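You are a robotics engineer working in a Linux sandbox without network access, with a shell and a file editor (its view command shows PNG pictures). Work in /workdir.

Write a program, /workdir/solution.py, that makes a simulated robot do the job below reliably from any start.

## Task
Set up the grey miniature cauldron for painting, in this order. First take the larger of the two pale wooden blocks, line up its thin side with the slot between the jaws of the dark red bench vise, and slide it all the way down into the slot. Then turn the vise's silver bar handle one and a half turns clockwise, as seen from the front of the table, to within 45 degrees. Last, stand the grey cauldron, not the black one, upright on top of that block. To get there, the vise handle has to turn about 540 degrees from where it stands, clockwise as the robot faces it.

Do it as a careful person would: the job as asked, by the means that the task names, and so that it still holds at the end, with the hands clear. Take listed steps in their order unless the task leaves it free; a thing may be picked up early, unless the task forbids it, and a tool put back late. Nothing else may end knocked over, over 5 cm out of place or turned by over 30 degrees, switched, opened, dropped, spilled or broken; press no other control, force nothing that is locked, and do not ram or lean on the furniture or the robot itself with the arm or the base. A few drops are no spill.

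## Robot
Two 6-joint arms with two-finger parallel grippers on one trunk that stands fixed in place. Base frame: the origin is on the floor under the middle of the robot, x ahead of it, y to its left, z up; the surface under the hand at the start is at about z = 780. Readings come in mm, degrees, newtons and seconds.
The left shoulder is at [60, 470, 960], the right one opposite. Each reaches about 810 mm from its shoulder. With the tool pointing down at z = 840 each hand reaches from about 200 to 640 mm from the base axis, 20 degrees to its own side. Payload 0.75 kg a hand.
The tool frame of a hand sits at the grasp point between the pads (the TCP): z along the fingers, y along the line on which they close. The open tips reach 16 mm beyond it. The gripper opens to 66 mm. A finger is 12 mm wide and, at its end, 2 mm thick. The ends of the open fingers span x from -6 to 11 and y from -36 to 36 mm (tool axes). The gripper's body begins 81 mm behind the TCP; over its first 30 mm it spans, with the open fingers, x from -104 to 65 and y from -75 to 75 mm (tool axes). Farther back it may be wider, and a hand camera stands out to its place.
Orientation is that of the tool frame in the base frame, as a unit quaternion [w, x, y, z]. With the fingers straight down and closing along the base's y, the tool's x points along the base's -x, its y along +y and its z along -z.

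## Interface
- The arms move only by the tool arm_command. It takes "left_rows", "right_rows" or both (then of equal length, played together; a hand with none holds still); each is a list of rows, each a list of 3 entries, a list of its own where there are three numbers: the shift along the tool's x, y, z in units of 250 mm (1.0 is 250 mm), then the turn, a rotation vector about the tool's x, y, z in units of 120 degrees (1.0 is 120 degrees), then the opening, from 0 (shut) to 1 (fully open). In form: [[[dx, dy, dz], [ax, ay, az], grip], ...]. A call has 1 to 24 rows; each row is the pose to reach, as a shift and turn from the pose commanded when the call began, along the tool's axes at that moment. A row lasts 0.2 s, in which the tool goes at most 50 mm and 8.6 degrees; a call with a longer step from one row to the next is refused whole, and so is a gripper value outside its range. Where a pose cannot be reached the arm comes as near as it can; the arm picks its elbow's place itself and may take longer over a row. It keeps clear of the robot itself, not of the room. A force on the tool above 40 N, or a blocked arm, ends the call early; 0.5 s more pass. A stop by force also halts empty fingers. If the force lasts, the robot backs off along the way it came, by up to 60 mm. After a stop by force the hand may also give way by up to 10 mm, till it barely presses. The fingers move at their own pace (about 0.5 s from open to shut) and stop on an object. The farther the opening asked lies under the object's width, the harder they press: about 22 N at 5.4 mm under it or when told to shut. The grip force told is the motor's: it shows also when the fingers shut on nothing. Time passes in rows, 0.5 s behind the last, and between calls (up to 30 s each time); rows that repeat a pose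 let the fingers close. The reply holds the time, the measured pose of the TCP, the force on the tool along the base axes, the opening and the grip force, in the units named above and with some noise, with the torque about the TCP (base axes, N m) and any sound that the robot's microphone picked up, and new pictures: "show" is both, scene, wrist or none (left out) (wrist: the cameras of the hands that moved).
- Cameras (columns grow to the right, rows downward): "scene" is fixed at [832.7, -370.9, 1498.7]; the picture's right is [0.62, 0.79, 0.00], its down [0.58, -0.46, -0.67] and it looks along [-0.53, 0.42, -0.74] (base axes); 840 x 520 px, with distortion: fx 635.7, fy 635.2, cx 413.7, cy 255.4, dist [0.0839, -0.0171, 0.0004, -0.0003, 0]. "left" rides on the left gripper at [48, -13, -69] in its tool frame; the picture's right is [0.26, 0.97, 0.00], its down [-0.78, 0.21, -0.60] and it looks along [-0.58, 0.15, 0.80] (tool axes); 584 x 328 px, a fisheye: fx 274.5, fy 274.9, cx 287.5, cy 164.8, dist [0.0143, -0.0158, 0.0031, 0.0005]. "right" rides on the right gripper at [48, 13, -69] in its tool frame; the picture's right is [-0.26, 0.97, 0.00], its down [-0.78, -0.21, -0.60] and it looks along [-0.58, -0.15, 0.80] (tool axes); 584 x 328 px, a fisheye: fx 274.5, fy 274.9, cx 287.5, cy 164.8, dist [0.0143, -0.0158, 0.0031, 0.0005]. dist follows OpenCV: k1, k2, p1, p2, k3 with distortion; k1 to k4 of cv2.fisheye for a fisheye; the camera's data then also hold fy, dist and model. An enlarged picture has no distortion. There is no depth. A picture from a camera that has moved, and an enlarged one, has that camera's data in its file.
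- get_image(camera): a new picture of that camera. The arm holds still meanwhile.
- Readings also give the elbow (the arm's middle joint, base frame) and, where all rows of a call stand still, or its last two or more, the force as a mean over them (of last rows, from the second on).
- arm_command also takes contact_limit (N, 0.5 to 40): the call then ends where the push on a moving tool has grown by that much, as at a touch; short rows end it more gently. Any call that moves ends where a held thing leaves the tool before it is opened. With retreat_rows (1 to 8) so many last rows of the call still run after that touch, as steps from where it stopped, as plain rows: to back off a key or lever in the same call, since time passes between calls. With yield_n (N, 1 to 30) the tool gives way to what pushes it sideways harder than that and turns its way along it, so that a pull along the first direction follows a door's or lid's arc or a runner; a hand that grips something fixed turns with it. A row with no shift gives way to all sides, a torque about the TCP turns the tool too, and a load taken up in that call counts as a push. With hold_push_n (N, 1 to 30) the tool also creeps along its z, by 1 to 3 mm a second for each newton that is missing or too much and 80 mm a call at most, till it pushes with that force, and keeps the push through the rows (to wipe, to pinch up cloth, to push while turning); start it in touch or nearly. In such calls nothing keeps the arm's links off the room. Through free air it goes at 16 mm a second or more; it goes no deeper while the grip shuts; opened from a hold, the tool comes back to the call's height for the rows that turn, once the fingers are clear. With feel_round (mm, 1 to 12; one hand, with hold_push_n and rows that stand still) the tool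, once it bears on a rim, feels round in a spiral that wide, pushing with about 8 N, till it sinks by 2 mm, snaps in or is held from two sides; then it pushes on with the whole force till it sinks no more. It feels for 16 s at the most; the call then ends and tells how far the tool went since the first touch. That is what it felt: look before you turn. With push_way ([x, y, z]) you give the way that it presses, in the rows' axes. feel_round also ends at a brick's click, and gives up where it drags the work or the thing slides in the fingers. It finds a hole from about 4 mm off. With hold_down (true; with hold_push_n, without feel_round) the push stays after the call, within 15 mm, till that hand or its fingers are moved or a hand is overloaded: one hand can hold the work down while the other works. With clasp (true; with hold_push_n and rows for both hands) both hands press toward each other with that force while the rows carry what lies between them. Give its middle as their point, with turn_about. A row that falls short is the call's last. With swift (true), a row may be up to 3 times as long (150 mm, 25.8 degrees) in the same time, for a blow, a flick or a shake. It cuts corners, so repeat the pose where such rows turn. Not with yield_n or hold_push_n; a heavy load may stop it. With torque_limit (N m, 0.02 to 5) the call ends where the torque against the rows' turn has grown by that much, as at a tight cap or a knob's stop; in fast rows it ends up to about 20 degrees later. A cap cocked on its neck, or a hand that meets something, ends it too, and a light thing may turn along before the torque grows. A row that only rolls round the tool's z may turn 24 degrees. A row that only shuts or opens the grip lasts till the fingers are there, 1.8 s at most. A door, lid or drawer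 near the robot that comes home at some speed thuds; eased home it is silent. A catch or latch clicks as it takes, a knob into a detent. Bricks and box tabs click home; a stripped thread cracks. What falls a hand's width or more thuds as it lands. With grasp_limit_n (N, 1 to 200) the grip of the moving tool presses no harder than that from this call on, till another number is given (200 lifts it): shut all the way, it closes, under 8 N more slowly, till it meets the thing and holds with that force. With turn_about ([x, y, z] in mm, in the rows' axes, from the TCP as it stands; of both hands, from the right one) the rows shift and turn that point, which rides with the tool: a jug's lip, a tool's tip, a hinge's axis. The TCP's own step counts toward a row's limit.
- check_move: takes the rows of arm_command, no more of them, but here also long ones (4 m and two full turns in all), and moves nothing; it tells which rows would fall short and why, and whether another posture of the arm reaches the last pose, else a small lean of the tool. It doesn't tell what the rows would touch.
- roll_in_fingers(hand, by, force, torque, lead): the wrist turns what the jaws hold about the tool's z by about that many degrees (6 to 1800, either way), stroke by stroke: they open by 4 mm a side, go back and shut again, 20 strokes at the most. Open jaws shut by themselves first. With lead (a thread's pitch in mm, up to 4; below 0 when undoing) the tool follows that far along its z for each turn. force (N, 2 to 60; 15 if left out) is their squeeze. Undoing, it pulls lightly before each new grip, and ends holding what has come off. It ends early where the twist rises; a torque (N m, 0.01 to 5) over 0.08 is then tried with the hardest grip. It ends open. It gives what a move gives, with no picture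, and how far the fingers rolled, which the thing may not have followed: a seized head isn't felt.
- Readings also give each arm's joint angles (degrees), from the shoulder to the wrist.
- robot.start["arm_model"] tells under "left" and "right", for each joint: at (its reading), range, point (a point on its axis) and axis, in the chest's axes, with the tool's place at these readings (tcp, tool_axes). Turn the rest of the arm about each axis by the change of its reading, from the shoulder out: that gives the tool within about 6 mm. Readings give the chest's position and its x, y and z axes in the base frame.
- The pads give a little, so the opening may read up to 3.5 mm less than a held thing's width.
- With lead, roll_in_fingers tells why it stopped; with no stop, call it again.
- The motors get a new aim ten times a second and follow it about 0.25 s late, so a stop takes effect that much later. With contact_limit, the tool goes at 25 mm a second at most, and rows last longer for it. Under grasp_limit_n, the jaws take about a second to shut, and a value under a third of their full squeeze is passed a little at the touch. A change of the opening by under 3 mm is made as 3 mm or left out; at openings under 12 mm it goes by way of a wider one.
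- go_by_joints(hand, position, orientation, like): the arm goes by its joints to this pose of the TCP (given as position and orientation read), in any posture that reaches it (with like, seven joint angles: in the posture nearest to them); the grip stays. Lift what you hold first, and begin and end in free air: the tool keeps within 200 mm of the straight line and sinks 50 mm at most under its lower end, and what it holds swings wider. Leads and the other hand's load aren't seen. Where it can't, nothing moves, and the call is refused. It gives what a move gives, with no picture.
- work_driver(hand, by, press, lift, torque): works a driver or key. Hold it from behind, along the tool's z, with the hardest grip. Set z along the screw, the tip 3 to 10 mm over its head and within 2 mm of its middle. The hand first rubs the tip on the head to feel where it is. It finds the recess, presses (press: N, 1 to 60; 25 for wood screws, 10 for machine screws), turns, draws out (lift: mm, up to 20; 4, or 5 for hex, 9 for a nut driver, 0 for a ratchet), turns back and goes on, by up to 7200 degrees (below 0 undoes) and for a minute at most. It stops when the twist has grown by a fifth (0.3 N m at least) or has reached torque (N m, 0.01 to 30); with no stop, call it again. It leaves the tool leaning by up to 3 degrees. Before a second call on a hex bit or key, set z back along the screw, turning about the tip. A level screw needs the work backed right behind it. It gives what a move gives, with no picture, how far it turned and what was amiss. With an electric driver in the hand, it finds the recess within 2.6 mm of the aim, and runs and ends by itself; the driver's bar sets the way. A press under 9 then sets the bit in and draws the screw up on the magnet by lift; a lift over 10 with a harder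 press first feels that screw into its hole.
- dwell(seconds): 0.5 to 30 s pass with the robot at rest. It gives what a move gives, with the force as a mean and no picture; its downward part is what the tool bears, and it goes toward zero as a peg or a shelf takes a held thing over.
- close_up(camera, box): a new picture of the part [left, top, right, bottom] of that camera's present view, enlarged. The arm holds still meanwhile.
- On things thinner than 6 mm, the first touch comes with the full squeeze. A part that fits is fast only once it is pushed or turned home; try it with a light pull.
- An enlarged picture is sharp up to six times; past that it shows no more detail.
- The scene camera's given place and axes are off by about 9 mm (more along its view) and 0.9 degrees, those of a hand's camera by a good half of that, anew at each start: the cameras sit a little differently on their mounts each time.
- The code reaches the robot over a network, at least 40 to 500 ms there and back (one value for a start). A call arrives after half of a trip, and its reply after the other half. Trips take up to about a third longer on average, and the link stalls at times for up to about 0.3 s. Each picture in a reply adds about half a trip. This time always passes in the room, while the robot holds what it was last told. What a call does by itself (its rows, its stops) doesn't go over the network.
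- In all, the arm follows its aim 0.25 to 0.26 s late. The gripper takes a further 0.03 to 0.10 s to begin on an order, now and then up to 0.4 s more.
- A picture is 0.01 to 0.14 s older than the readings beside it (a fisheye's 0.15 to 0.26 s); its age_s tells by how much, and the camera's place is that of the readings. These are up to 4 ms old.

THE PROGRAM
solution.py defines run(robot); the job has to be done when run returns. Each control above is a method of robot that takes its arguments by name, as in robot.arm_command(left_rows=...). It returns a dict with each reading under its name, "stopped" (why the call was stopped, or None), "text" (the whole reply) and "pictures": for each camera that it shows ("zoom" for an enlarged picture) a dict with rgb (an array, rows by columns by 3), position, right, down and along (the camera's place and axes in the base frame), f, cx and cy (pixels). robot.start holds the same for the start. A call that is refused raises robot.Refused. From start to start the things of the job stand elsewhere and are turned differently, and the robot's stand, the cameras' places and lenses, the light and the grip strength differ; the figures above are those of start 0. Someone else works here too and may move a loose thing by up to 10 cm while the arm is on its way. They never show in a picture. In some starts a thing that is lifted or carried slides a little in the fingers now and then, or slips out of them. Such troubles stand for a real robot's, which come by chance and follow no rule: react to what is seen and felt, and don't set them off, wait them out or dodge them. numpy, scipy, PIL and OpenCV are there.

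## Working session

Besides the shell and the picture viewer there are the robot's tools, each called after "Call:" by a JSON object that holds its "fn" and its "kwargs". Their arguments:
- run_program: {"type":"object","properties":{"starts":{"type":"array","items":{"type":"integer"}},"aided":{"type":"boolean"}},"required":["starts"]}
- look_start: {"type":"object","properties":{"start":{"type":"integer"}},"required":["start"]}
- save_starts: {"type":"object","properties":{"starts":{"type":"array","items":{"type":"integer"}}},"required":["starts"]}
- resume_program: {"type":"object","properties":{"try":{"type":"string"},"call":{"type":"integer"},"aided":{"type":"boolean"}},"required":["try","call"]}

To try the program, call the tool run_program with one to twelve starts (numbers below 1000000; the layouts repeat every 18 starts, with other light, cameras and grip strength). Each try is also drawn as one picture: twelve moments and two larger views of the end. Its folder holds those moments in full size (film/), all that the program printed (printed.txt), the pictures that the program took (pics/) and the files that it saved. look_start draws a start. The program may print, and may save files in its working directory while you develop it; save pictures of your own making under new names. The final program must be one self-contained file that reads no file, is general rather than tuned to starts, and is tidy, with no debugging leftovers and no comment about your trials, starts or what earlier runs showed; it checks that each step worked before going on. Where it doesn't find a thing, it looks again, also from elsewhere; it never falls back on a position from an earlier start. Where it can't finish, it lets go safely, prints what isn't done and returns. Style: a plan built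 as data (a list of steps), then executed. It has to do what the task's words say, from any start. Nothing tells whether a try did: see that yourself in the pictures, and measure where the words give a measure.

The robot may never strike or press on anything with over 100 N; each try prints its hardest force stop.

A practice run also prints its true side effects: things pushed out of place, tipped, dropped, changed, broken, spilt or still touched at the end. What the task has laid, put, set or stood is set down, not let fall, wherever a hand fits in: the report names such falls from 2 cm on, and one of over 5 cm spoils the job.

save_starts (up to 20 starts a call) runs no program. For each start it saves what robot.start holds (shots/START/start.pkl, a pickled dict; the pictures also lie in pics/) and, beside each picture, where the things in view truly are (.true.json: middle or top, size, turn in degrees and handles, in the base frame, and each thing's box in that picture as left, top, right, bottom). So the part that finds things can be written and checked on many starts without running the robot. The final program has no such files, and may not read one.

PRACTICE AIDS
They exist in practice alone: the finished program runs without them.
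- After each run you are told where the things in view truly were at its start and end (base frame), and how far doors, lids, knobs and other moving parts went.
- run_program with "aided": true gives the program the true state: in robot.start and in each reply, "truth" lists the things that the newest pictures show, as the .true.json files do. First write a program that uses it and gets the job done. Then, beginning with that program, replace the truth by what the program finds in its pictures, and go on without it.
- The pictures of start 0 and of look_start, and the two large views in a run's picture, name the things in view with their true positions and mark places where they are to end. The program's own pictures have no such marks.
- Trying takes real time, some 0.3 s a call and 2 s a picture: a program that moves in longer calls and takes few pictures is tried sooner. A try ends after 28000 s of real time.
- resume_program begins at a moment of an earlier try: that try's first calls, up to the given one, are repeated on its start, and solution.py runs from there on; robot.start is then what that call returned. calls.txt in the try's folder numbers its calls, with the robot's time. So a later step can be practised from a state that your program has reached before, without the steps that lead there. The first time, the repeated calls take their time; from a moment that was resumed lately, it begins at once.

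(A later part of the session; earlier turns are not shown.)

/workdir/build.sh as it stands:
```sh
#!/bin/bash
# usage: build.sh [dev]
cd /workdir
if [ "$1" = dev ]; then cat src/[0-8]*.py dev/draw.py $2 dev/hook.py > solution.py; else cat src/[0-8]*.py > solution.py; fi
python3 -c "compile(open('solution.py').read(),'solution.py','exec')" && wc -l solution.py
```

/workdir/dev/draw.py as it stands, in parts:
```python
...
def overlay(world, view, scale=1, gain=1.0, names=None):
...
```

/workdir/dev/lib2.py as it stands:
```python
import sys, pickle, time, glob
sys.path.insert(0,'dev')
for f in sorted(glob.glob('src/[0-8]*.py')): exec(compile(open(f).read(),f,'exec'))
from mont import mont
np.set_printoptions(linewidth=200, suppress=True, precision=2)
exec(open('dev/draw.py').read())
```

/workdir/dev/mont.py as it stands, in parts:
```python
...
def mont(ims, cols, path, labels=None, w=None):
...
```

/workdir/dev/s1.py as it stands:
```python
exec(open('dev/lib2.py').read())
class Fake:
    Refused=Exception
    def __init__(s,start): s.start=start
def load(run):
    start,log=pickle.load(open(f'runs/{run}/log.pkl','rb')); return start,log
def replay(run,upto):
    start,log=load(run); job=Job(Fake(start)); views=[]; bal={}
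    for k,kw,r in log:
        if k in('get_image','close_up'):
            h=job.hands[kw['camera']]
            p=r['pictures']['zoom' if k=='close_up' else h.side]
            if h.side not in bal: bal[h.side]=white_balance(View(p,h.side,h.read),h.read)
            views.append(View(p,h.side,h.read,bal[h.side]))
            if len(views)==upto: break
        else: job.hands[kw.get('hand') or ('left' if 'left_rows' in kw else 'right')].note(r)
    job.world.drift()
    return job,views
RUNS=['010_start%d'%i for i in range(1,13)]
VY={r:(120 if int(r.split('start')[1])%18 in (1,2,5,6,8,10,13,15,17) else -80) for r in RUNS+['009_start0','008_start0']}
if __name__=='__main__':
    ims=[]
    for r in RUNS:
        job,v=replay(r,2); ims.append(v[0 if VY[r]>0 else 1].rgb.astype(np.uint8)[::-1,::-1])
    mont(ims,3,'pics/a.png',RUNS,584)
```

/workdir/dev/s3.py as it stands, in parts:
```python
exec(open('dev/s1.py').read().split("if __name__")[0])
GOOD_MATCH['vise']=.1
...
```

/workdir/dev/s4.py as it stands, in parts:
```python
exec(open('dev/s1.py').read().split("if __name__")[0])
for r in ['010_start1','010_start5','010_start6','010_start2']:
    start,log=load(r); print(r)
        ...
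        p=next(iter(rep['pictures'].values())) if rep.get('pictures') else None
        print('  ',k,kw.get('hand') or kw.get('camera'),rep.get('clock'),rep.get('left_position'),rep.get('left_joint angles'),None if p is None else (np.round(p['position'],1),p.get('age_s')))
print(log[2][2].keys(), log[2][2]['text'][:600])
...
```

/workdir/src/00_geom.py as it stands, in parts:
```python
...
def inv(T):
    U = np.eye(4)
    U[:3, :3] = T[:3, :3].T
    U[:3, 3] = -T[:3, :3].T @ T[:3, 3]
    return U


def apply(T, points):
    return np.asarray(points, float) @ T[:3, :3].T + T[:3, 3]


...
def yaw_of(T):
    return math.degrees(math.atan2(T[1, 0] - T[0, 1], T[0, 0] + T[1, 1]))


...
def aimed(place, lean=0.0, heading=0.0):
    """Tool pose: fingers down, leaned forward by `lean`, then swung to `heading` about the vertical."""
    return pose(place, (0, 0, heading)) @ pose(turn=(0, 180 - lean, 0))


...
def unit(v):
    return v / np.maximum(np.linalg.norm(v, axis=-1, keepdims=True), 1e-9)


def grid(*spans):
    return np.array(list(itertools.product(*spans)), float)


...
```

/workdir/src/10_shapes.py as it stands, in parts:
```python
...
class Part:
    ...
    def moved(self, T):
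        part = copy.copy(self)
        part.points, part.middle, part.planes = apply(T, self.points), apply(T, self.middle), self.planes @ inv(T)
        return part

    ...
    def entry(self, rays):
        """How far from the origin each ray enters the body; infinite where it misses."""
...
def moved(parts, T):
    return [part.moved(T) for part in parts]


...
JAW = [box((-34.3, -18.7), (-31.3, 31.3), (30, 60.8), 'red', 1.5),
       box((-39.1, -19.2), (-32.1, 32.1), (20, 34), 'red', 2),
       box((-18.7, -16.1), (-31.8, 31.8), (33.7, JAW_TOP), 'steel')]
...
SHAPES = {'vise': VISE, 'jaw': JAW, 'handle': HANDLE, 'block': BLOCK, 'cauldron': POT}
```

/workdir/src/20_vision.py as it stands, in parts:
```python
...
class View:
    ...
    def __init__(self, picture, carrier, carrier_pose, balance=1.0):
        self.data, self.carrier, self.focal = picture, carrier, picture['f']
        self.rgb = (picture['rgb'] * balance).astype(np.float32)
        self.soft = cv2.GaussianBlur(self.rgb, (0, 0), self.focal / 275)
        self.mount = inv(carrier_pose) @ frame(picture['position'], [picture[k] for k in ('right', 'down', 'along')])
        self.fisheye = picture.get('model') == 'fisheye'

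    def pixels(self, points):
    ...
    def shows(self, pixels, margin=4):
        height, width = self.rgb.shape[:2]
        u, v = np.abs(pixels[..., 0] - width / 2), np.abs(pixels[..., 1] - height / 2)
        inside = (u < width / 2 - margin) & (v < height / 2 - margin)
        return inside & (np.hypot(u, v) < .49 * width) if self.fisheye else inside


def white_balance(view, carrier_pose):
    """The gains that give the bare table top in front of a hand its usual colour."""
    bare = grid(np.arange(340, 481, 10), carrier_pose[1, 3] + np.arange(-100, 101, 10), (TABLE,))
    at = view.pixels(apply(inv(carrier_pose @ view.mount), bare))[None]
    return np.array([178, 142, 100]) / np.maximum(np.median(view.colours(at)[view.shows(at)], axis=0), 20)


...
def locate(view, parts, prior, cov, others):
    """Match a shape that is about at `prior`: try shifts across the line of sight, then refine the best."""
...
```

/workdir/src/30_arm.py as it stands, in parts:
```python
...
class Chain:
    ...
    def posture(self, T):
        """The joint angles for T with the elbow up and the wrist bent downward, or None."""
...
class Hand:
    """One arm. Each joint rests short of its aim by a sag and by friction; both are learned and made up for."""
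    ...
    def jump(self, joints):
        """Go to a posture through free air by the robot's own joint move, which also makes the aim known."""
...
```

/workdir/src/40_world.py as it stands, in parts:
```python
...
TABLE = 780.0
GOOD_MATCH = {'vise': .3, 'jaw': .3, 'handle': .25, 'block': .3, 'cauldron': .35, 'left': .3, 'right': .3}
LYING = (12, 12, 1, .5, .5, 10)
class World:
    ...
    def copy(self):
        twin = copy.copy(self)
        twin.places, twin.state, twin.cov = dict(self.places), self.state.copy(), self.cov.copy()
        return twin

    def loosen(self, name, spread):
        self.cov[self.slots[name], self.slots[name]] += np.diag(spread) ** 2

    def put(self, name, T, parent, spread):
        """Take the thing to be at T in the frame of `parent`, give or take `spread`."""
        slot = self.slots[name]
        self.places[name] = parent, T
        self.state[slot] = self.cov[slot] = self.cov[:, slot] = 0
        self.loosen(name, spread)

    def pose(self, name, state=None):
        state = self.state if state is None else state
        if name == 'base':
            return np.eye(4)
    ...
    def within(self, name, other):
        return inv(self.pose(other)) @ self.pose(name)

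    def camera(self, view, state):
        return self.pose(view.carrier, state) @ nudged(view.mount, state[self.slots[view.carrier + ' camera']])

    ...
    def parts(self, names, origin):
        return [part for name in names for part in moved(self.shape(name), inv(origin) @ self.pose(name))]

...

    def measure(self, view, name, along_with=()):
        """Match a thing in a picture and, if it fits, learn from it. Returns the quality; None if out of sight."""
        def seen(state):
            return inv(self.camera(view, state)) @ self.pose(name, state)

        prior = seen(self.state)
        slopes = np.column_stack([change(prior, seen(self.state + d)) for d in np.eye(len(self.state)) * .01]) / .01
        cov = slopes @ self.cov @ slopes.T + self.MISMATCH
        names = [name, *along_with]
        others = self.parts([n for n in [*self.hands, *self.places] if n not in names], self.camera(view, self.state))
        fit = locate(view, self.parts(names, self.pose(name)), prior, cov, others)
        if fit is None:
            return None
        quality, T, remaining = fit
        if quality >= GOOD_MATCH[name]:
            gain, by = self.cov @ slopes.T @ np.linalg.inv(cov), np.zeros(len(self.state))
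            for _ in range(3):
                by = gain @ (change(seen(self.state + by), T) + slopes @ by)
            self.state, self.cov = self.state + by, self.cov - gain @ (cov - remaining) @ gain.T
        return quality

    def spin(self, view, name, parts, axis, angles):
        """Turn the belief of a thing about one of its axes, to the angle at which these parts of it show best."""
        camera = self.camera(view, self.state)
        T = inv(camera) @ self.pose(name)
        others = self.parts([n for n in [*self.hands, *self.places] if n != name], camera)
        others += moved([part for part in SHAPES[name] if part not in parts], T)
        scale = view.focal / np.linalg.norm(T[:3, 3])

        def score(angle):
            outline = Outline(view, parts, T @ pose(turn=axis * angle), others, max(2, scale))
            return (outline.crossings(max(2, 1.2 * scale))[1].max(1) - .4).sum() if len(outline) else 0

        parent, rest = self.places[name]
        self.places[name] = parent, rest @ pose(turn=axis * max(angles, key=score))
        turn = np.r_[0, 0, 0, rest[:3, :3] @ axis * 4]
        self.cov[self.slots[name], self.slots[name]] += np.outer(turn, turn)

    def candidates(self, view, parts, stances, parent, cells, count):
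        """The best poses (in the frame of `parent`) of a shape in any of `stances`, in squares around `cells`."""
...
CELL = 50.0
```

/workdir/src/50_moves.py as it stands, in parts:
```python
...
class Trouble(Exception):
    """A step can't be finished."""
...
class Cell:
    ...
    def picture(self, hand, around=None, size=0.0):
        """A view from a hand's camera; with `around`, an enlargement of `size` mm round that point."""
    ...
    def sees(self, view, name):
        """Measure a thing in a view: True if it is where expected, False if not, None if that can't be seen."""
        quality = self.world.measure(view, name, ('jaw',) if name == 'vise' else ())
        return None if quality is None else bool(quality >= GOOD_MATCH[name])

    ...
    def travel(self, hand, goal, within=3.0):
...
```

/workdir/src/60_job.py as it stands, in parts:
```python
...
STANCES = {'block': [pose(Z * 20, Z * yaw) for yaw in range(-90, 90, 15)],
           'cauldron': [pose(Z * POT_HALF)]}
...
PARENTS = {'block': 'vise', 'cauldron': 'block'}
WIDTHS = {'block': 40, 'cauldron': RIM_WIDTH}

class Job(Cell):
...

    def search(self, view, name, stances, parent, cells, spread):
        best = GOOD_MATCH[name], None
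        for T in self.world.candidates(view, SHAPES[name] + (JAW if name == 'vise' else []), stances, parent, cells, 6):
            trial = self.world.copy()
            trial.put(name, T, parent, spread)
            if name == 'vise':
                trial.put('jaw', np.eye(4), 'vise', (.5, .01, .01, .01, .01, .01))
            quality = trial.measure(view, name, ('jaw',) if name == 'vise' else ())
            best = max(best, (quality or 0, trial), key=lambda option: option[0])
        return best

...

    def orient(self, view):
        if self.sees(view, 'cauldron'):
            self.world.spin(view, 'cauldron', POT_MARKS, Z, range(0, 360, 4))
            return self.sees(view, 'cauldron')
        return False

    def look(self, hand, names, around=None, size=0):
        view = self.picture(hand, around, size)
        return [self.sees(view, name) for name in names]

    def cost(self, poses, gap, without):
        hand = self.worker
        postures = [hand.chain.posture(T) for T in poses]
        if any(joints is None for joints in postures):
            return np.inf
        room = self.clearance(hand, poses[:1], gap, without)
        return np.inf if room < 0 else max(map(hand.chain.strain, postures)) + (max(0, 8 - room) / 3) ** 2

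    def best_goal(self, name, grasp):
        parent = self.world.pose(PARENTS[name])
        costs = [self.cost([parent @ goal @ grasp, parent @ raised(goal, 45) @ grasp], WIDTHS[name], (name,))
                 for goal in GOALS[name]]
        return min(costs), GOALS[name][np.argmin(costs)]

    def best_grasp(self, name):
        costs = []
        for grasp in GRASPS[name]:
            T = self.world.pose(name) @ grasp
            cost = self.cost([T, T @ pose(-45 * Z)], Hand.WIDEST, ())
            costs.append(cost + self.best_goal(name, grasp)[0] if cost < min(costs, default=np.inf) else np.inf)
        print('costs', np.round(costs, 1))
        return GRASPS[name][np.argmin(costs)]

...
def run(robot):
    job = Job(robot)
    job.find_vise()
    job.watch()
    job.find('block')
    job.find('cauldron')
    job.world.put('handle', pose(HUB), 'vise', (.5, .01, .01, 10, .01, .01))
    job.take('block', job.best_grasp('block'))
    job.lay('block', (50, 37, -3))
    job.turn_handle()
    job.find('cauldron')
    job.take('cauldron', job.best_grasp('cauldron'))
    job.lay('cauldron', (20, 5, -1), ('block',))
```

```bash
cd /workdir && python3 - <<'EOF'
s=open('src/40_world.py').read()
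s=s.replace('''    def measure(self, view, name, along_with=()):''','''    def others(self, view, *names):
        """The parts of everything else, as the camera of this view has them."""
        return self.parts([n for n in [*self.hands, *self.places] if n not in names], self.camera(view, self.state))

    def exposed(self, view, name):
        """The share of a thing that is in the picture and isn't hidden by something else."""
        points = np.vstack([part.points for part in self.parts([name], self.camera(view, self.state))])
        depth = np.min([part.entry(unit(points)) for part in self.others(view, name)], axis=0)
        return np.mean(view.shows(view.pixels(points)) & (depth > np.linalg.norm(points, axis=1) - 1))

    def measure(self, view, name, along_with=()):''')
s=s.replace('''        others = self.parts([n for n in [*self.hands, *self.places] if n not in names], self.camera(view, self.state))
        fit = locate(view, self.parts(names, self.pose(name)), prior, cov, others)
''','''        fit = locate(view, self.parts(names, self.pose(name)), prior, cov, self.others(view, *names))
''')
s=s.replace('''        camera = self.camera(view, self.state)
        T = inv(camera) @ self.pose(name)
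        others = self.parts([n for n in [*self.hands, *self.places] if n != name], camera)
        others += moved([part for part in SHAPES[name] if part not in parts], T)
''','''        T = inv(self.camera(view, self.state)) @ self.pose(name)
        others = self.others(view, name) + moved([part for part in SHAPES[name] if part not in parts], T)
''')
open('src/40_world.py','w').write(s)
EOF
cat > dev/s6.py <<'EOF'
exec(open('dev/s1.py').read().split("if __name__")[0])
ims=[]
for r in RUNS:
    job,v=replay(r,5); view=v[3]; zoom=v[4]
    job.sees(view,view.carrier)
    stances = [pose((0, 0, TABLE + dz), (0, 0, yaw)) for yaw in range(-12, 13, 6) for dz in (-15,0, 15)]
    cells = grid(np.arange(600, 701, CELL), VY[r]+np.arange(-50, 51, CELL), (0,))
    q,job.world=job.search(view,'vise',stances,'base',cells,(25,25,15,.3,.3,12))
    job.sees(view,'vise')
    out='%s vise %.2f'%(r[4:],q)
    cells = grid(np.arange(-325, -99, CELL), np.arange(-200, 201, CELL), (0,))
    for name,st in (('block',[pose(Z * 20, Z * (yaw+7)) for yaw in range(-90, 90, 15)]),('cauldron',[pose(Z*24,Z*77)])):
        res=[];t=time.time()
        for T in job.world.candidates(view, SHAPES[name], st, 'vise', cells, 6):
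            w=job.world.copy(); w.put(name,T,'vise',LYING); q=w.measure(view,name) or 0
            res.append((q,w.within(name,'vise'),w,w.exposed(view,name)))
        res.sort(key=lambda x:-x[0]); q,T,job.world,e=res[0]
        false=max([x[0] for x in res if np.linalg.norm(x[1][:3,3]-T[:3,3])>20],default=0)
        out+=' | %s %.2f (%.2f) e%.2f %s %.0f %.1fs'%(name[:3],q,false,e,T[:3,3].round(1),yaw_of(T),time.time()-t)
    ok=job.orient(zoom); T=job.world.within('cauldron','vise')
    print(out,ok,T[:3,3].round(1),round(yaw_of(T),1))
    ims.append(overlay(job.world,zoom,1,1))
    if r=='010_start4': big=overlay(job.world,view,3,1)
mont(ims[:8]+[big[:584,400:984]],3,'pics/a.png',None,480)
EOF
python3 dev/s6.py
```

```text
start1 vise 0.62 | blo 0.71 (0.25) e1.00 [-220.2   30.5   19.9] 0 2.0s | cau 0.57 (0.29) e0.84 [-221.   -89.4   23.9] 79 0.6s False [-221.   -89.4   23.9] 78.8
start2 vise 0.61 | blo 0.68 (0.54) e1.00 [-220.3   30.1   19.9] -0 1.9s | cau 0.50 (0.29) e0.86 [-220.9  -89.5   24. ] 79 0.6s False [-220.9  -89.5   24. ] 79.3
start3 vise 0.56 | blo 0.56 (0.28) e0.75 [-220.3   30.    19.9] 1 1.8s | cau 0.60 (0.14) e1.00 [-221.5  -88.7   24. ] 76 0.7s False [-221.5  -88.7   24. ] 76.3
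start4 vise 0.40 | blo 0.23 (0.20) e1.00 [-107.5  -82.5   20. ] 67 1.9s | cau 0.43 (0.10) e1.00 [-232.1  -87.8   23.8] 76 0.7s False [-232.1  -87.8   23.8] 76.4
start5 vise 0.55 | blo 0.64 (0.32) e1.00 [-220.5   29.9   19.9] -0 2.0s | cau 0.53 (0.28) e0.73 [-221.3  -89.5   23.9] 79 0.6s False [-221.3  -89.5   23.9] 78.6
start6 vise 0.55 | blo 0.66 (0.26) e1.00 [-220.4   30.2   19.9] -0 2.0s | cau 0.56 (0.22) e0.83 [-221.6  -89.2   23.9] 79 0.6s False [-221.6  -89.2   23.9] 78.7
start7 vise 0.63 | blo 0.59 (0.33) e0.75 [-220.3   30.    19.9] 0 1.8s | cau 0.55 (0.13) e1.00 [-221.3  -89.3   24. ] 79 0.5s True [-220.2  -90.    23.9] 1.7
start8 vise 0.65 | blo 0.65 (0.35) e1.00 [-220.6   30.2   19.9] 0 1.9s | cau 0.57 (0.29) e0.80 [-221.9  -88.6   23.9] 77 0.6s True [-221.   -89.4   23.7] 178.7
start9 vise 0.62 | blo 0.34 (0.32) e1.00 [-106.1 -120.5   20. ] -88 1.8s | cau 0.55 (0.15) e1.00 [-221.5  -88.4   23.8] 78 0.6s True [-221.1  -87.7   24.1] 7.7
start10 vise 0.55 | blo 0.69 (0.31) e1.00 [-220.4   30.5   19.9] 0 2.0s | cau 0.57 (0.23) e0.89 [-222.   -88.9   23.9] 80 0.6s False [-222.   -88.9   23.9] 79.8
start11 vise 0.56 | blo 0.60 (0.34) e0.88 [-221.    30.5   19.9] -0 1.8s | cau 0.56 (0.13) e1.00 [-221.8  -88.    23.8] 77 0.6s False [-221.8  -88.    23.8] 76.6
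start12 vise 0.58 | blo 0.54 (0.32) e0.62 [-220.9   30.3   20. ] 0 1.9s | cau 0.57 (0.15) e1.00 [-222.3  -87.8   23.9] 77 0.7s True [-221.8  -87.2   24.3] -177.4
```

View /workdir/pics/a.png

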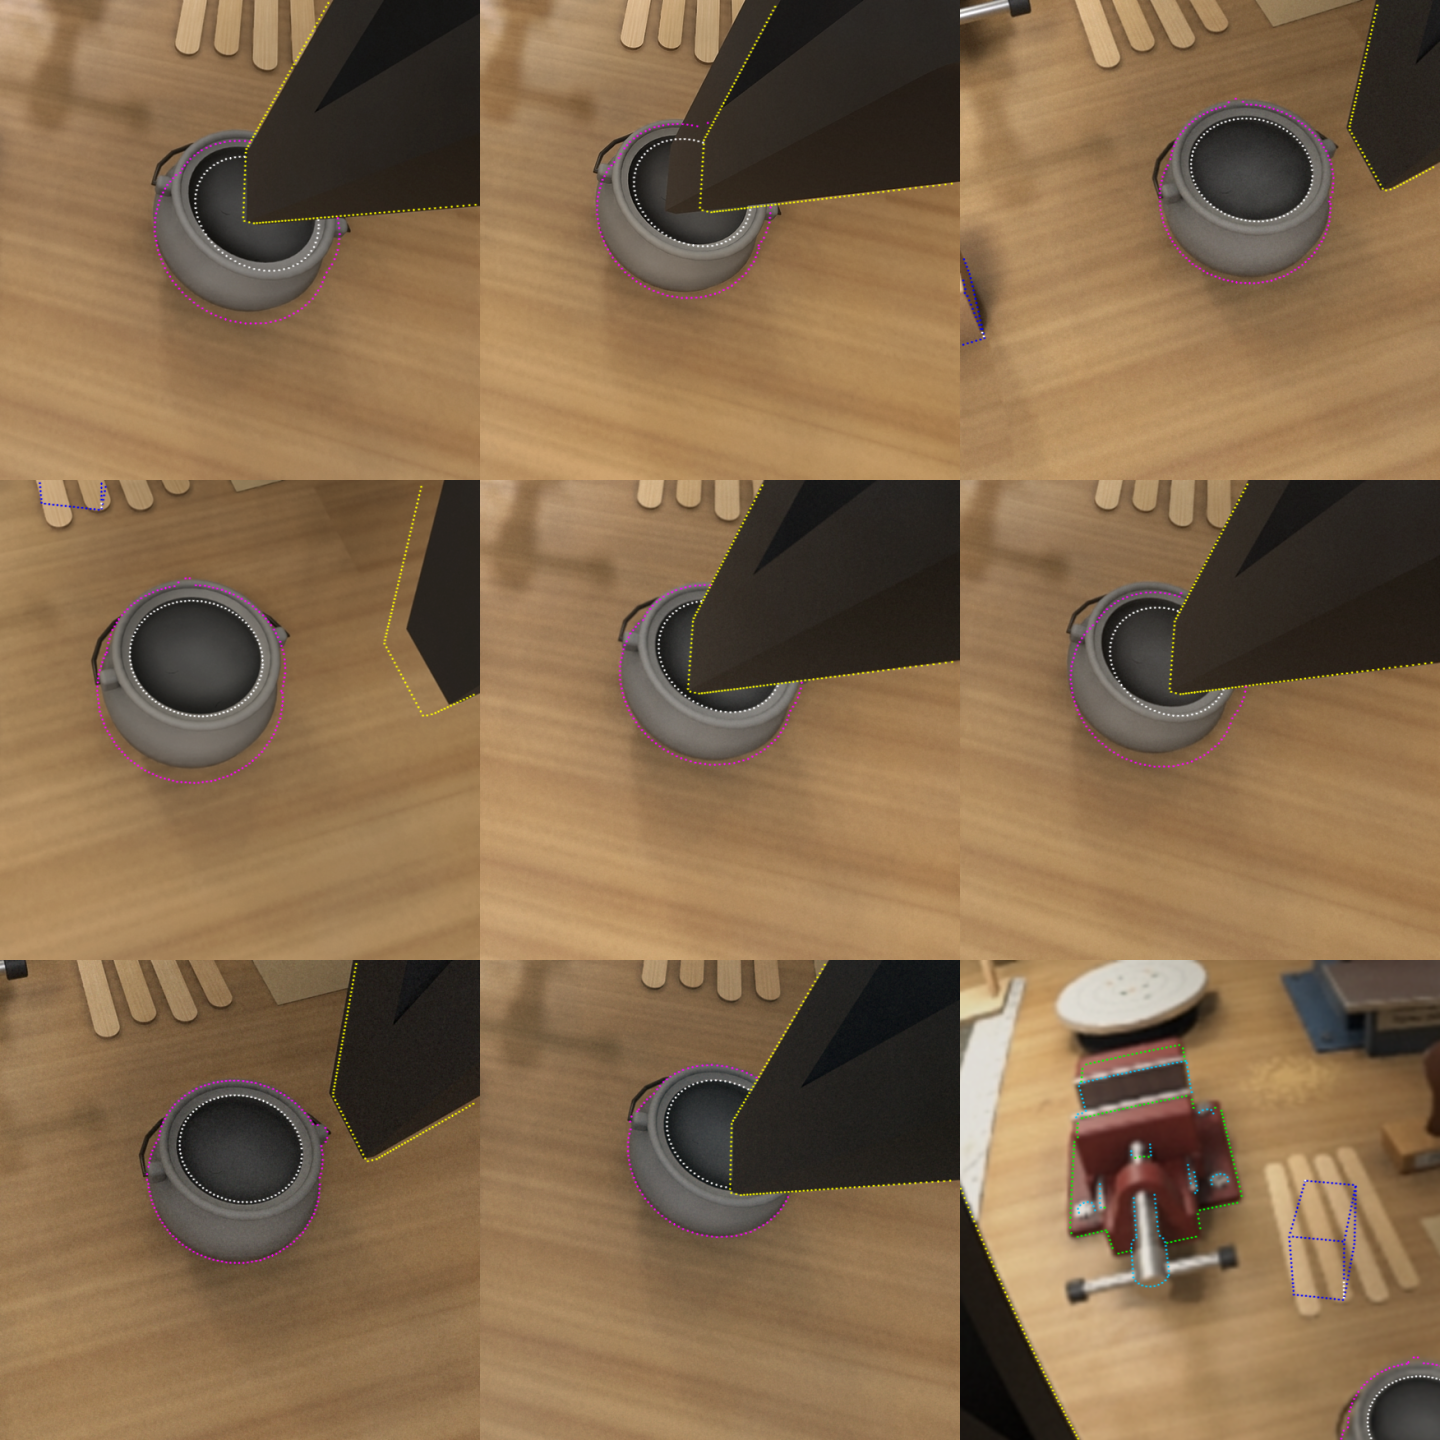

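```bash
cd /workdir && cat > dev/s7.py <<'EOF'
exec(open('dev/s1.py').read().split("if __name__")[0])
ims=[]
for r in ['010_start4','010_start2','010_start9']:
    start,log=load(r)
    for k,kw,rep in log[-4:]:
        p=next(iter(rep['pictures'].values())) if rep.get('pictures') else None
        print('  ',k,kw.get('hand') or kw.get('camera'),rep.get('right_position'),rep.get('left_position'),None if p is None else (np.round(p['position'],1),p.get('age_s'),p['f'],p.get('dist')))
    job,v=replay(r,5); view=v[3]
    print(view.mount[:3,3],v[4].mount[:3,3],job.lenses[view.carrier].mount[:3,3])
    print(job.world.measure(view,view.carrier), job.world.state[job.world.slots[view.carrier+' camera']])
    ims.append(overlay(job.world,view,1.5,1))
mont(ims,2,'pics/a.png',None,876)
EOF
python3 dev/s7.py
```

```text
   go_by_joints left [349.9, -131.4, 996.7] [350.4, 328.1, 991.0] None
   go_by_joints right [341.3, -114.0, 979.4] [350.2, 329.1, 991.0] None
   get_image right None None (array([ 293.8,  -99.5, 1047.8]), 0.177, 274.5, array([ 0.01, -0.02,  0.  ,  0.  ]))
   close_up right None None (array([ 293.8,  -99.4, 1047.9]), 0.165, 978.5, None)
[ 47.97  13.63 -68.25] [ 47.97  13.72 -68.36] [ 47.67  13.21 -68.55]
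0.6053437111468337 [-7.54 -3.21  2.78  0.22 -0.17 -0.34]
   go_by_joints right [350.4, -328.8, 991.3] [349.5, 132.0, 995.9] None
   go_by_joints left [350.2, -329.8, 990.7] [340.9, 93.3, 979.1] None
   get_image left None None (array([ 293.2,   79.1, 1049.3]), 0.184, 274.5, array([ 0.01, -0.02,  0.  ,  0.  ]))
   close_up left None None (array([ 293.2,   78.9, 1049.3]), 0.18, 848.3, None)
[ 47.64 -13.41 -70.39] [ 47.64 -13.61 -70.4 ] [ 48.17 -12.93 -70.92]
0.5232143283113617 [ 0.46  1.27  2.19 -0.05 -0.07  0.19]
   go_by_joints left [348.7, -132.4, 995.2] [351.0, 328.2, 990.7] None
   go_by_joints right [340.8, -113.3, 979.2] [350.4, 329.3, 990.3] None
   get_image right None None (array([ 293. ,  -99.2, 1048.1]), 0.247, 274.5, array([ 0.01, -0.02,  0.  ,  0.  ]))
   close_up right None None (array([ 293. ,  -99.1, 1048.2]), 0.234, 985.5, None)
[ 48.1   13.18 -68.87] [ 48.1   13.28 -68.97] [ 48.35  12.88 -68.59]
0.8041905768872856 [-2.49 -2.08 -1.25  0.05 -0.21  0.2 ]
```

View /workdir/pics/a.png

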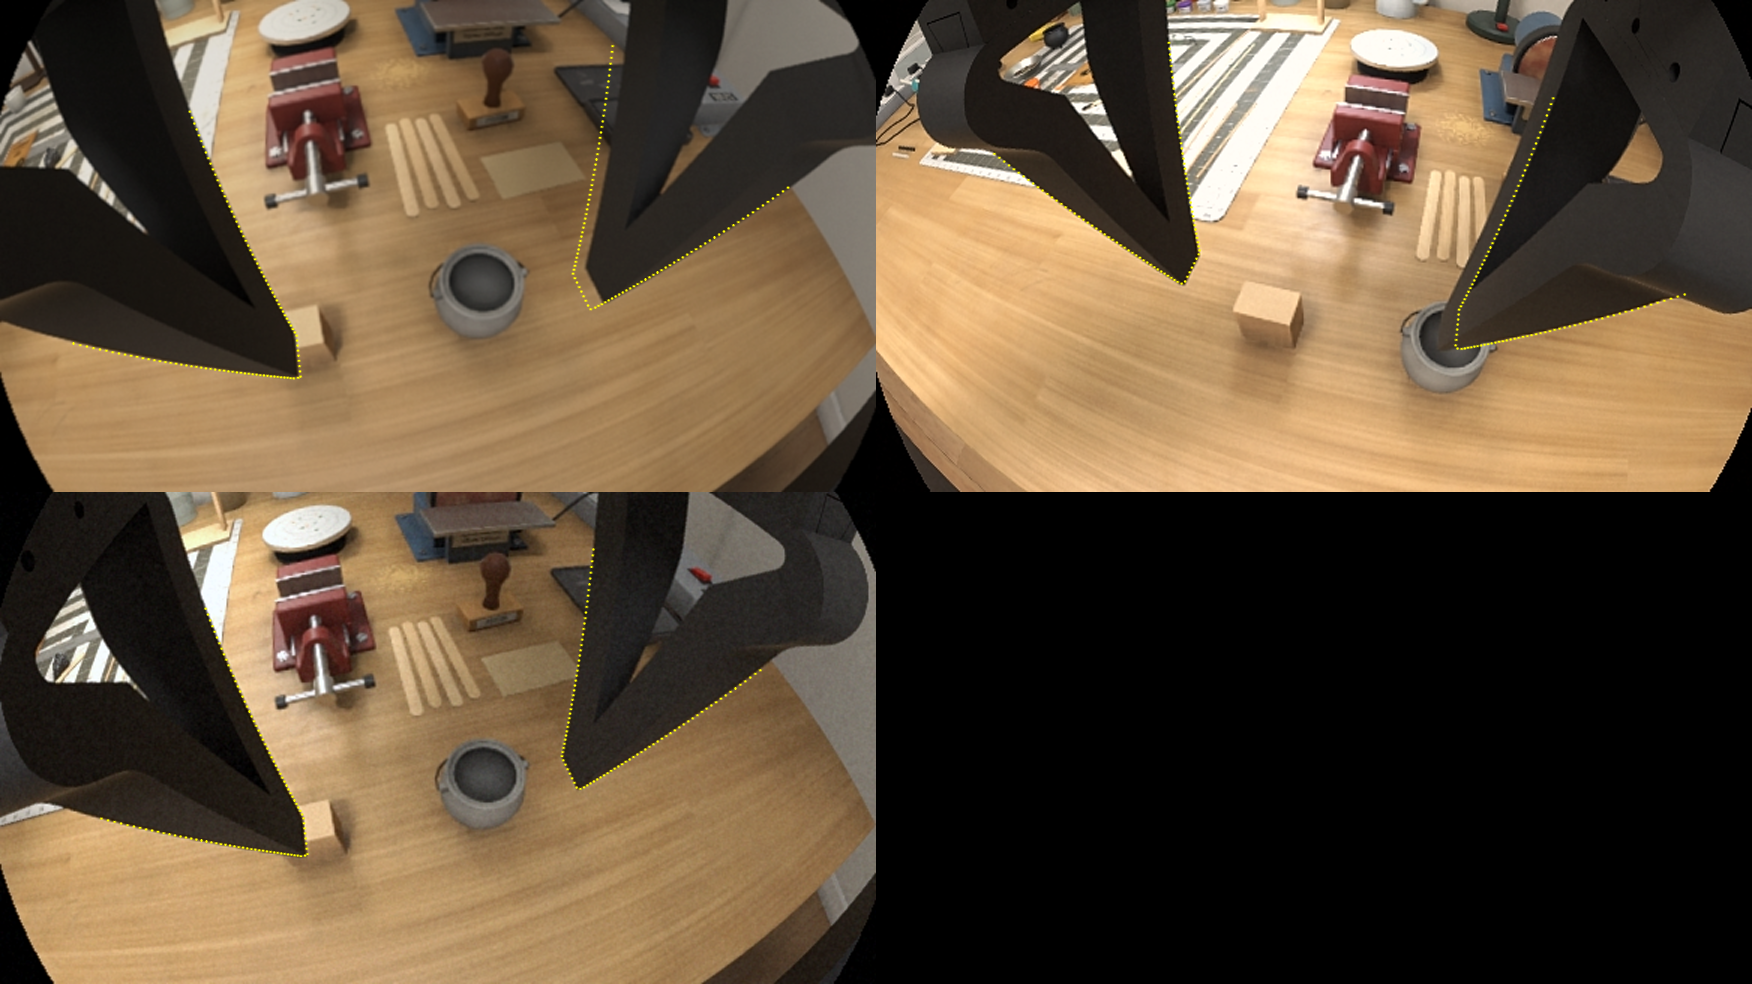

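```bash
cd /workdir && cat > dev/s8.py <<'EOF'
exec(open('dev/s1.py').read().split("if __name__")[0])
for r in RUNS:
    job,v=replay(r,2)
    for view in v:
        p=view.data; side=view.carrier; res=[]
        for d in (-14,-7,0,7,14):
            w=job.world.copy(); w.state[w.slots[side+' camera']][:3]=view.mount[:3,2]*d
            q=w.measure(view,side); res.append((q,w))
        q,w=max(res,key=lambda x:x[0]); e=w.state[w.slots[side+' camera']]
        # focal test
        qs=[]
        for k in (.96,.98,1,1.02,1.04):
            v2=copy.copy(view); v2.focal=view.focal*k; v2.data=dict(p,fy=p['fy']*k)
            w2=job.world.copy(); w2.state[:]=w.state; w2.state[w.slots[side+' camera']][:3]-=view.mount[:3,2]*(k-1)*70
            qs.append(w2.measure(v2,side))
        print(r[4:],side[0],p['f'],p['fy'],p['cx'],p['cy'],np.round([x[0] for x in res],2),'cam err',(e[:3]@view.mount[:3,:3]).round(1),e[3:].round(2),'f',np.round(qs,2))
EOF
python3 dev/s8.py
```

```text
start1 l 274.5 274.9 287.5 164.8 [0.56 0.86 0.86 0.85 0.84] cam err [4.3 0.6 1.3] [-0.12 -0.09  0.09] f [0.81 0.84 0.86 0.87 0.86]
start1 r 274.5 274.9 287.5 164.8 [0.38 0.83 0.83 0.84 0.84] cam err [-4.   0.2  4.9] [0.04 0.24 0.07] f [0.85 0.86 0.85 0.84 0.82]
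start2 l 274.5 274.9 287.5 164.8 [0.83 0.83 0.83 0.83 0.49] cam err [-1.1  0.6 -4.9] [ 0.16  0.02 -0.32] f [0.82 0.84 0.85 0.85 0.83]
start2 r 274.5 274.9 287.5 164.8 [0.82 0.83 0.83 0.58 0.45] cam err [ 1.7  3.4 -5.8] [-0.04 -0.09  0.16] f [0.8  0.83 0.84 0.83 0.81]
start3 l 274.5 274.9 287.5 164.8 [0.51 0.87 0.87 0.87 0.87] cam err [-2.1 -4.5  1.2] [ 0.09  0.17 -0.13] f [0.87 0.89 0.88 0.87 0.85]
start3 r 274.5 274.9 287.5 164.8 [0.83 0.84 0.84 0.6  0.45] cam err [ 3.4  1.8 -6.6] [ 0.03  0.08 -0.16] f [0.84 0.85 0.85 0.83 0.8 ]
start4 l 274.5 274.9 287.5 164.8 [0.86 0.86 0.86 0.85 0.44] cam err [ 3.2  0.3 -2.8] [-0.07 -0.06 -0.14] f [0.84 0.86 0.87 0.87 0.86]
start4 r 274.5 274.9 287.5 164.8 [0.31 0.38 0.8  0.8  0.8 ] cam err [ 0.3  3.4 11.1] [ 0.12 -0.08 -0.13] f [0.77 0.8  0.8  0.8  0.78]
start5 l 274.5 274.9 287.5 164.8 [0.39 0.81 0.81 0.81 0.59] cam err [-1.  -1.9  3.3] [-0.11  0.05  0.02] f [0.8  0.82 0.82 0.82 0.8 ]
start5 r 274.5 274.9 287.5 164.8 [0.41 0.83 0.83 0.83 0.59] cam err [-0.8  2.4  1.4] [ 0.1   0.1  -0.03] f [0.83 0.84 0.84 0.83 0.8 ]
start6 l 274.5 274.9 287.5 164.8 [0.47 0.79 0.8  0.8  0.8 ] cam err [-0.5 -2.5  3. ] [ 0.17 -0.01 -0.33] f [0.79 0.81 0.82 0.81 0.8 ]
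start6 r 274.5 274.9 287.5 164.8 [0.4  0.54 0.82 0.82 0.82] cam err [ 2.7 -2.8  3.5] [-0.17  0.07  0.23] f [0.83 0.84 0.83 0.83 0.8 ]
start7 l 274.5 274.9 287.5 164.8 [0.38 0.4  0.86 0.87 0.87] cam err [-2.4 -2.3  9.9] [ 0.03  0.15 -0.02] f [0.87 0.87 0.88 0.86 0.84]
start7 r 274.5 274.9 287.5 164.8 [0.59 0.82 0.83 0.82 0.44] cam err [-3.7  3.7 -1.5] [0.04 0.07 0.3 ] f [0.82 0.84 0.85 0.84 0.82]
start8 l 274.5 274.9 287.5 164.8 [0.82 0.83 0.83 0.83 0.41] cam err [ 7.1  2.  -0. ] [-0.27 -0.    0.16] f [0.82 0.84 0.84 0.84 0.83]
start8 r 274.5 274.9 287.5 164.8 [0.54 0.84 0.85 0.85 0.56] cam err [-4.8 -2.6 -0.2] [-0.08  0.13  0.25] f [0.85 0.85 0.85 0.85 0.83]
start9 l 274.5 274.9 287.5 164.8 [0.55 0.84 0.56 0.54 0.36] cam err [-9.   1.1 -5.8] [ 0.26 -0.03 -0.21] f [0.85 0.86 0.86 0.84 0.81]
start9 r 274.5 274.9 287.5 164.8 [0.56 0.8  0.8  0.79 0.45] cam err [-1.7  3.7 -0.8] [ 0.03 -0.14  0.2 ] f [0.77 0.79 0.81 0.81 0.8 ]
start10 l 274.5 274.9 287.5 164.8 [0.42 0.76 0.76 0.76 0.45] cam err [-2.5  0.6  1. ] [-0.11 -0.18  0.25] f [0.72 0.77 0.79 0.8  0.79]
start10 r 274.5 274.9 287.5 164.8 [0.33 0.33 0.75 0.75 0.75] cam err [5.6 6.2 7.2] [-0.05 -0.24  0.02] f [0.71 0.75 0.76 0.76 0.73]
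start11 l 274.5 274.9 287.5 164.8 [0.56 0.84 0.84 0.84 0.49] cam err [ 0.9  2.5 -1. ] [-0.13 -0.04 -0.02] f [0.81 0.85 0.85 0.85 0.84]
start11 r 274.5 274.9 287.5 164.8 [0.52 0.84 0.84 0.83 0.56] cam err [-2.6  5.4  1. ] [-0.11 -0.25  0.21] f [0.81 0.84 0.87 0.87 0.85]
start12 l 274.5 274.9 287.5 164.8 [0.55 0.83 0.84 0.83 0.83] cam err [ 3.  -1.9  0.8] [-0.14 -0.11 -0.03] f [0.81 0.84 0.85 0.85 0.85]
start12 r 274.5 274.9 287.5 164.8 [0.84 0.85 0.85 0.51 0.4 ] cam err [-3.8  3.2 -6.2] [-0.09 -0.05  0.15] f [0.82 0.85 0.85 0.84 0.83]
```

```bash
cd /workdir && python3 - <<'EOF'
s=open('src/40_world.py').read()
s=s.replace("GOOD_MATCH = {'vise': .3, 'jaw': .3, 'handle': .25, 'block': .3, 'cauldron': .35, 'left': .3, 'right': .3}",
"GOOD_MATCH = {'vise': .35, 'handle': .3, 'block': .3, 'cauldron': .3, 'left': .65, 'right': .65}")
s=s.replace('''    def measure(self, view, name, along_with=()):''','''    def measure(self, view, name):''')
s=s.replace("        names = [name, *along_with]\n","        names = [name, 'jaw'] if name == 'vise' else [name]\n")
s=s.replace('''        self.loosen(name, spread)

''','''        self.loosen(name, spread)
        if name == 'vise':
            self.places['jaw'] = 'vise', np.eye(4)

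''')
open('src/40_world.py','w').write(s)
s=open('src/50_moves.py').read()
s=s.replace("quality = self.world.measure(view, name, ('jaw',) if name == 'vise' else ())","quality = self.world.measure(view, name)")
open('src/50_moves.py','w').write(s)

s=open('src/60_job.py').read()
old=s[s.index("    def search(self"):s.index("    def orient(self")]
new='''    def search(self, view, name, stances, parent, cells, spread, avoid=()):
        """The best match of a thing in a view, and the belief that goes with it."""
        best = 0.0, None
        for T in self.world.candidates(view, SHAPES[name] + (JAW if name == 'vise' else []), stances, parent, cells, 6):
            trial = self.world.copy()
            trial.put(name, T, parent, spread)
            if trial.exposed(view, name) > .55 and all(np.linalg.norm(T[:3, 3] - place) > 15 for place in avoid):
                best = max(best, (trial.measure(view, name) or 0, trial), key=lambda option: option[0])
        return best

    def calibrate(self, hand):
        """Learn a camera's colour cast from the table, and its true place on the hand from the fingers."""
        self.balances[hand.side] *= white_balance(self.picture(hand), hand.read)
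        view, best = self.picture(hand), (0.0, None)
        for depth in (0, -6, 6, -12, 12):
            trial = self.world.copy()
            trial.state[trial.slots[hand.side + ' camera']][:3] += view.mount[:3, 2] * depth
            best = max(best, (trial.measure(view, hand.side) or 0, trial), key=lambda option: round(option[0], 1))
        if best[0] < GOOD_MATCH[hand.side]:
            raise Trouble('the fingers are not to be made out')
        self.world = best[1]
        return view

    def find_vise(self):
        for hand in sorted(self.hands.values(), key=lambda h: abs(h.read[1, 3])):
            hand.jump(hand.chain.posture(aimed((350, -130 * hand.chain.hand, 1000), 5)))
        views = [self.calibrate(hand) for hand in self.hands.values()]
        stances = [pose((0, 0, TABLE + dz), (0, 0, yaw)) for yaw in range(-55, 60, 10) for dz in (-15, 15)]
        cells = grid(np.arange(450, 801, CELL), np.arange(-400, 401, CELL), (0,))
        found = [self.search(view, 'vise', stances, 'base', cells, (25, 25, 15, .3, .3, 12)) for view in views]
        quality, world = max(found, key=lambda option: option[0])
        if quality < SURE_MATCH:
            raise Trouble('the vise is not to be seen')
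        self.world = world
        side = 'right' if world.pose('vise')[1, 3] < 0 else 'left'
        self.worker, self.watcher = self.hands[side], self.hands['left' if side == 'right' else 'right']

    def face(self, hand, point, distance):
        """Bring a hand to where its camera has this point just below the fingertips. False if it can't."""
        camera = self.lenses[hand.side].mount[:3, 3]
        sight = camera + distance * unit(np.array([15, 0, 10]) - camera)
        poses = [aimed(point, lean) @ pose(-sight) for lean in (10, 25, 40)]
        costs = [self.cost(hand, [T], Hand.WIDEST) + k / 2 for k, T in enumerate(poses)]
        if np.isfinite(min(costs)):
            hand.opening = 1.0
            self.travel(hand, poses[np.argmin(costs)], 15)
        return np.isfinite(min(costs))

    def find(self, name):
        """Look for a loose thing, first where it was seen last, and make sure of it from close by."""
        spots = [self.world.within(name, 'vise')[:3, 3]] if name in self.world.places else []
        rejected = []
        for spot in spots + [np.array([x, y, 20]) for x, y in SPOTS]:
            self.world.places.pop(name, None)
            if not self.face(self.worker, apply(self.world.pose('vise'), spot), 260):
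                continue
            view = self.picture(self.worker)
            self.sees(view, 'vise')
            span = np.arange(-125, 126, CELL)
            quality, world = self.search(view, name, STANCES[name], 'vise', grid(span, span, (0,)) + spot * (1, 1, 0),
                                         LYING, rejected)
            if quality >= SURE_MATCH:
                self.world = world
                if self.inspect(name):
                    return
                rejected.append(world.within(name, 'vise')[:3, 3])
        self.world.places.pop(name, None)
        raise Trouble('the %s is not to be seen' % name)

    def inspect(self, name):
        self.face(self.worker, self.world.pose(name)[:3, 3], 215)
        self.look(self.worker, ['vise'])
        self.world.loosen(name, (3, 3, 0, 0, 0, 3))
        view = self.picture(self.worker, self.world.pose(name)[:3, 3], 110)
        return self.orient(view) if name == 'cauldron' else self.sees(view, name)

'''
s=s.replace(old,new)
s=s.replace('''    def cost(self, poses, gap, without):
        hand = self.worker
''','''    def cost(self, hand, poses, gap, without=()):
''').replace("self.cost([parent","self.cost(self.worker, [parent").replace("self.cost([T, T @ pose(-45 * Z)], Hand.WIDEST, ())","self.cost(self.worker, [T, T @ pose(-45 * Z)], Hand.WIDEST)")
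s=s.replace("WIDTHS = {","SURE_MATCH = .42\nSPOTS = [(-220, -20), (-220, 90), (-220, -130), (-110, 110), (-110, -110), (10, 120), (10, -120), (-220, 220), (-220, -250)]\nWIDTHS = {")
s=s.replace('''    job.find('block')
    job.find('cauldron')
''','''    job.find('cauldron')
    job.find('block')
''')
open('src/60_job.py','w').write(s)
EOF
./build.sh dev
```

```text
1143 solution.py
```

Call:
{"fn": "run_program", "kwargs": {"starts": [0], "aided": true}}

```text
start 0: the program ran to its end; ended at 225 s after 142 calls; force stops 0; side effects: none; picture: runs/011_start0/film.png
truly, at the start (base frame, mm): wooden block middle [410.0, -50.0, 800.0], turned -90.0 degrees; vise jaws top [631.0, -80.0, 810.0], turned -90.0 degrees; vise handle middle [531.0, -80.0, 824.0], turned to 0.0 degrees (shut -1440.0, open 3720.0); miniature cauldron middle [410.0, -170.0, 804.0], turned -90.0 degrees; grey cauldron bail middle [428.0, -170.0, 813.0], turned to -115.0 degrees (shut -115.0, open 115.0); blank card tag middle [525.0, -265.0, 780.0], turned -87.0 degrees; rubber stamp middle [600.0, -250.0, 818.0], turned -85.0 degrees; craft stick middle [559.0, -198.0, 781.0], turned 2.0 degrees; craft stick middle [555.0, -182.0, 781.0], turned 1.0 degrees; craft stick middle [559.0, -166.0, 781.0], turned -1.0 degrees; craft stick middle [555.0, -150.0, 781.0], turned -2.0 degrees; ink pad middle [595.0, -410.0, 788.0], turned -90.0 degrees; vise jaw middle [605.0, -80.0, 824.0], slid to 0.0 (shut 31.0, open -12.0); wooden disc middle [538.0, 180.0, 785.0], turned -90.0 degrees; sanding disc middle [736.0, -280.0, 860.0], turned to 0.0 degrees (shut 0.0, open 360.0); short dowel middle [600.0, 112.0, 784.0], turned 2.0 degrees
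truly, at the end (base frame, mm): wooden block middle [632.0, -80.0, 830.0], turned -90.0 degrees; vise jaws top [631.0, -80.0, 810.0], turned -90.0 degrees; vise handle middle [536.0, -80.0, 824.0], turned to 524.9 degrees (shut -1440.0, open 3720.0); miniature cauldron middle [634.0, -80.0, 874.0], turned -145.0 degrees; grey cauldron bail middle [644.0, -95.0, 883.0], turned to -115.0 degrees (shut -115.0, open 115.0); vise jaw middle [609.0, -80.0, 824.0], slid to 4.4 (shut 31.0, open -12.0); short dowel middle [606.0, 92.0, 784.0], turned -1.0 degrees; short dowel middle [600.0, 112.0, 784.0], turned 2.0 degrees; short dowel middle [612.0, 72.0, 784.0], turned -4.0 degrees; wooden disc middle [538.0, 180.0, 785.0], turned -90.0 degrees; craft stick middle [555.0, -150.0, 781.0], turned -2.0 degrees; craft stick middle [559.0, -166.0, 781.0], turned -1.0 degrees; craft stick middle [555.0, -182.0, 781.0], turned 1.0 degrees; craft stick middle [559.0, -198.0, 781.0], turned 2.0 degrees; rubber stamp middle [600.0, -250.0, 818.0], turned -85.0 degrees; bamboo skewer middle [725.0, 136.0, 784.0], turned 1.0 degrees
truly, parts that move: vise handle turns from -1440 (shut) to 3720 (open) degrees: 0 at the start, 0 to 524.9 on the way, 524.9 at the end; grey cauldron bail turns from -115 (shut) to 115 (open) degrees: -115 at the start, -115 to -115 on the way, -115 at the end; vise jaw slides from 31 (shut) to -12 (open) mm: 0 at the start, 0 to 4.4 on the way, 4.4 at the end; sanding disc turns from 0 (shut) to 360 (open) degrees: 0 at the start, 0 to 0 on the way, 0 at the end; turntable plate turns from 0 (shut) to 360 (open) degrees: -0 at the start, -0 to -0 on the way, -0 at the end
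.  26.  33.] F [3.0, 3.4, -7.0] gap 47.8 
  pic 43 right call 133 t 216.3
     cauldron 0.46 by [ 0.9  0.3 -0.2  0.3 -1.3 -0.1] at [ 3.4 -1.3 96.4] [  1.7   1.5 179.2] true [ 2.  1. 96.] yaw -56.0 tilt 2
     vise     0.53 by [ 2.  -3.3  0.5 -0.9 -0.5  0.3] at [635.  -72.6 782.1] 0.6
     block    0.21 by [0. 0. 0. 0. 0. 0.] at [ 0.5 -0.3 49.4] [-0.4 -0.1 -0.5] true [ 1.  0. 50.] yaw 0.0 tilt 0
  pic 44 left call 134 t 216.3
     vise     0.47 by [-0.  0. -0. -0. -0. -0.] at [634.9 -72.5 782.1] 0.6
     block    0.39 by [ 0.   0.  -0.1 -0.   0.  -0. ] at [ 0.5 -0.4 49.3] [-0.4 -0.1 -0.5] true [ 1.  0. 50.] yaw 0.0 tilt 0
     cauldron 0.31 by [ 0.2  0.2 -0.   0.  -0.1 -0. ] at [ 2.1  0.3 95.9] [  2.6   0.1 178.9] true [ 2.  1. 97.] yaw -56.0 tilt 2
  move r 1 to [638.5 -82.6 898.5] off [ 0.2 -0.6  3.3] q [ 38.  47.  62. -37.  25.  35.] F [4.6, 3.6, 4.5] gap 47.8 
  pic 45 right call 136 t 218.7
     cauldron 0.48 by [ 0.2 -0.1  0.4  0.2 -0.8  0.1] at [ 3.7 -0.8 95.2] [  1.7   1.1 179.3] true [ 3.  0. 95.] yaw -55.0 tilt 1
     vise     0.39 by [ 0.3 -0.3  0.1 -0.1 -0.1  0.1] at [635.  -72.5 782.1] 0.6
     block    0.00 by [0. 0. 0. 0. 0. 0.] at [ 0.5 -0.3 49.3] [-0.4 -0.1 -0.5] true [ 1.  0. 50.] yaw 0.0 tilt 0
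  pic 46 left call 137 t 218.7
     vise     0.47 by [ 0.  0.  0. -0. -0. -0.] at [634.9 -72.4 782. ] 0.6
     block    0.40 by [-0.  0. -0. -0.  0. -0.] at [ 0.5 -0.3 49.3] [-0.4 -0.  -0.5] true [ 1.  0. 50.] yaw 0.0 tilt 0
     cauldron 0.29 by [0. 0. 0. 0. 0. 0.] at [ 3.6 -0.7 95.1] [  1.8   0.9 179.2] true [ 3.  0. 95.] yaw -55.0 tilt 1
  grip r 60.8 -> 60.8 0.2 F [1.1, 0.3, 4.5]
  move r 7 to [601.6 -97.9 930.8] off [ 0.8 -1.1  1.7] q [ 39.  37.  75. -43.  23.  41.] F [16.7, 13.5, -4.1] gap 60.8 
  grip r 66 -> 65.6 0.0 F [8.8, 6.7, -5.7]
  pic 47 right call 141 t 224.5
     vise     None by [0. 0. 0. 0. 0. 0.] at [634.9 -72.4 782. ] 0.6
     block    None by [0. 0. 0. 0. 0. 0.] at [ 0.5 -0.3 49.3] [-0.4 -0.  -0.5] true [ 1.  0. 50.] yaw 0.0 tilt 0
     cauldron 0.53 by [ 0.5  0.2 -2.5 -0.1 -0.1 -0.1] at [ 3.7 -0.6 93.3] [  1.6   0.6 179.2] true [ 3.  0. 94.] yaw -55.0 tilt 0
  pic 48 left call 142 t 224.5
     vise     0.49 by [-0. -0.  0. -0. -0. -0.] at [634.9 -72.3 782. ] 0.6
     block    0.49 by [-0.  0. -0. -0.  0.  0.] at [ 0.5 -0.4 49.3] [-0.4 -0.  -0.5] true [ 1.  0. 50.] yaw 0.0 tilt 0
     cauldron 0.33 by [ 0.5  0.4 -0.5  0.4  0.  -0. ] at [ 3.3 -1.  92.8] [  1.5   1.3 179.2] true [ 3.  0. 94.] yaw -55.0 tilt 0
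END 224.5 cpu 31.9
```

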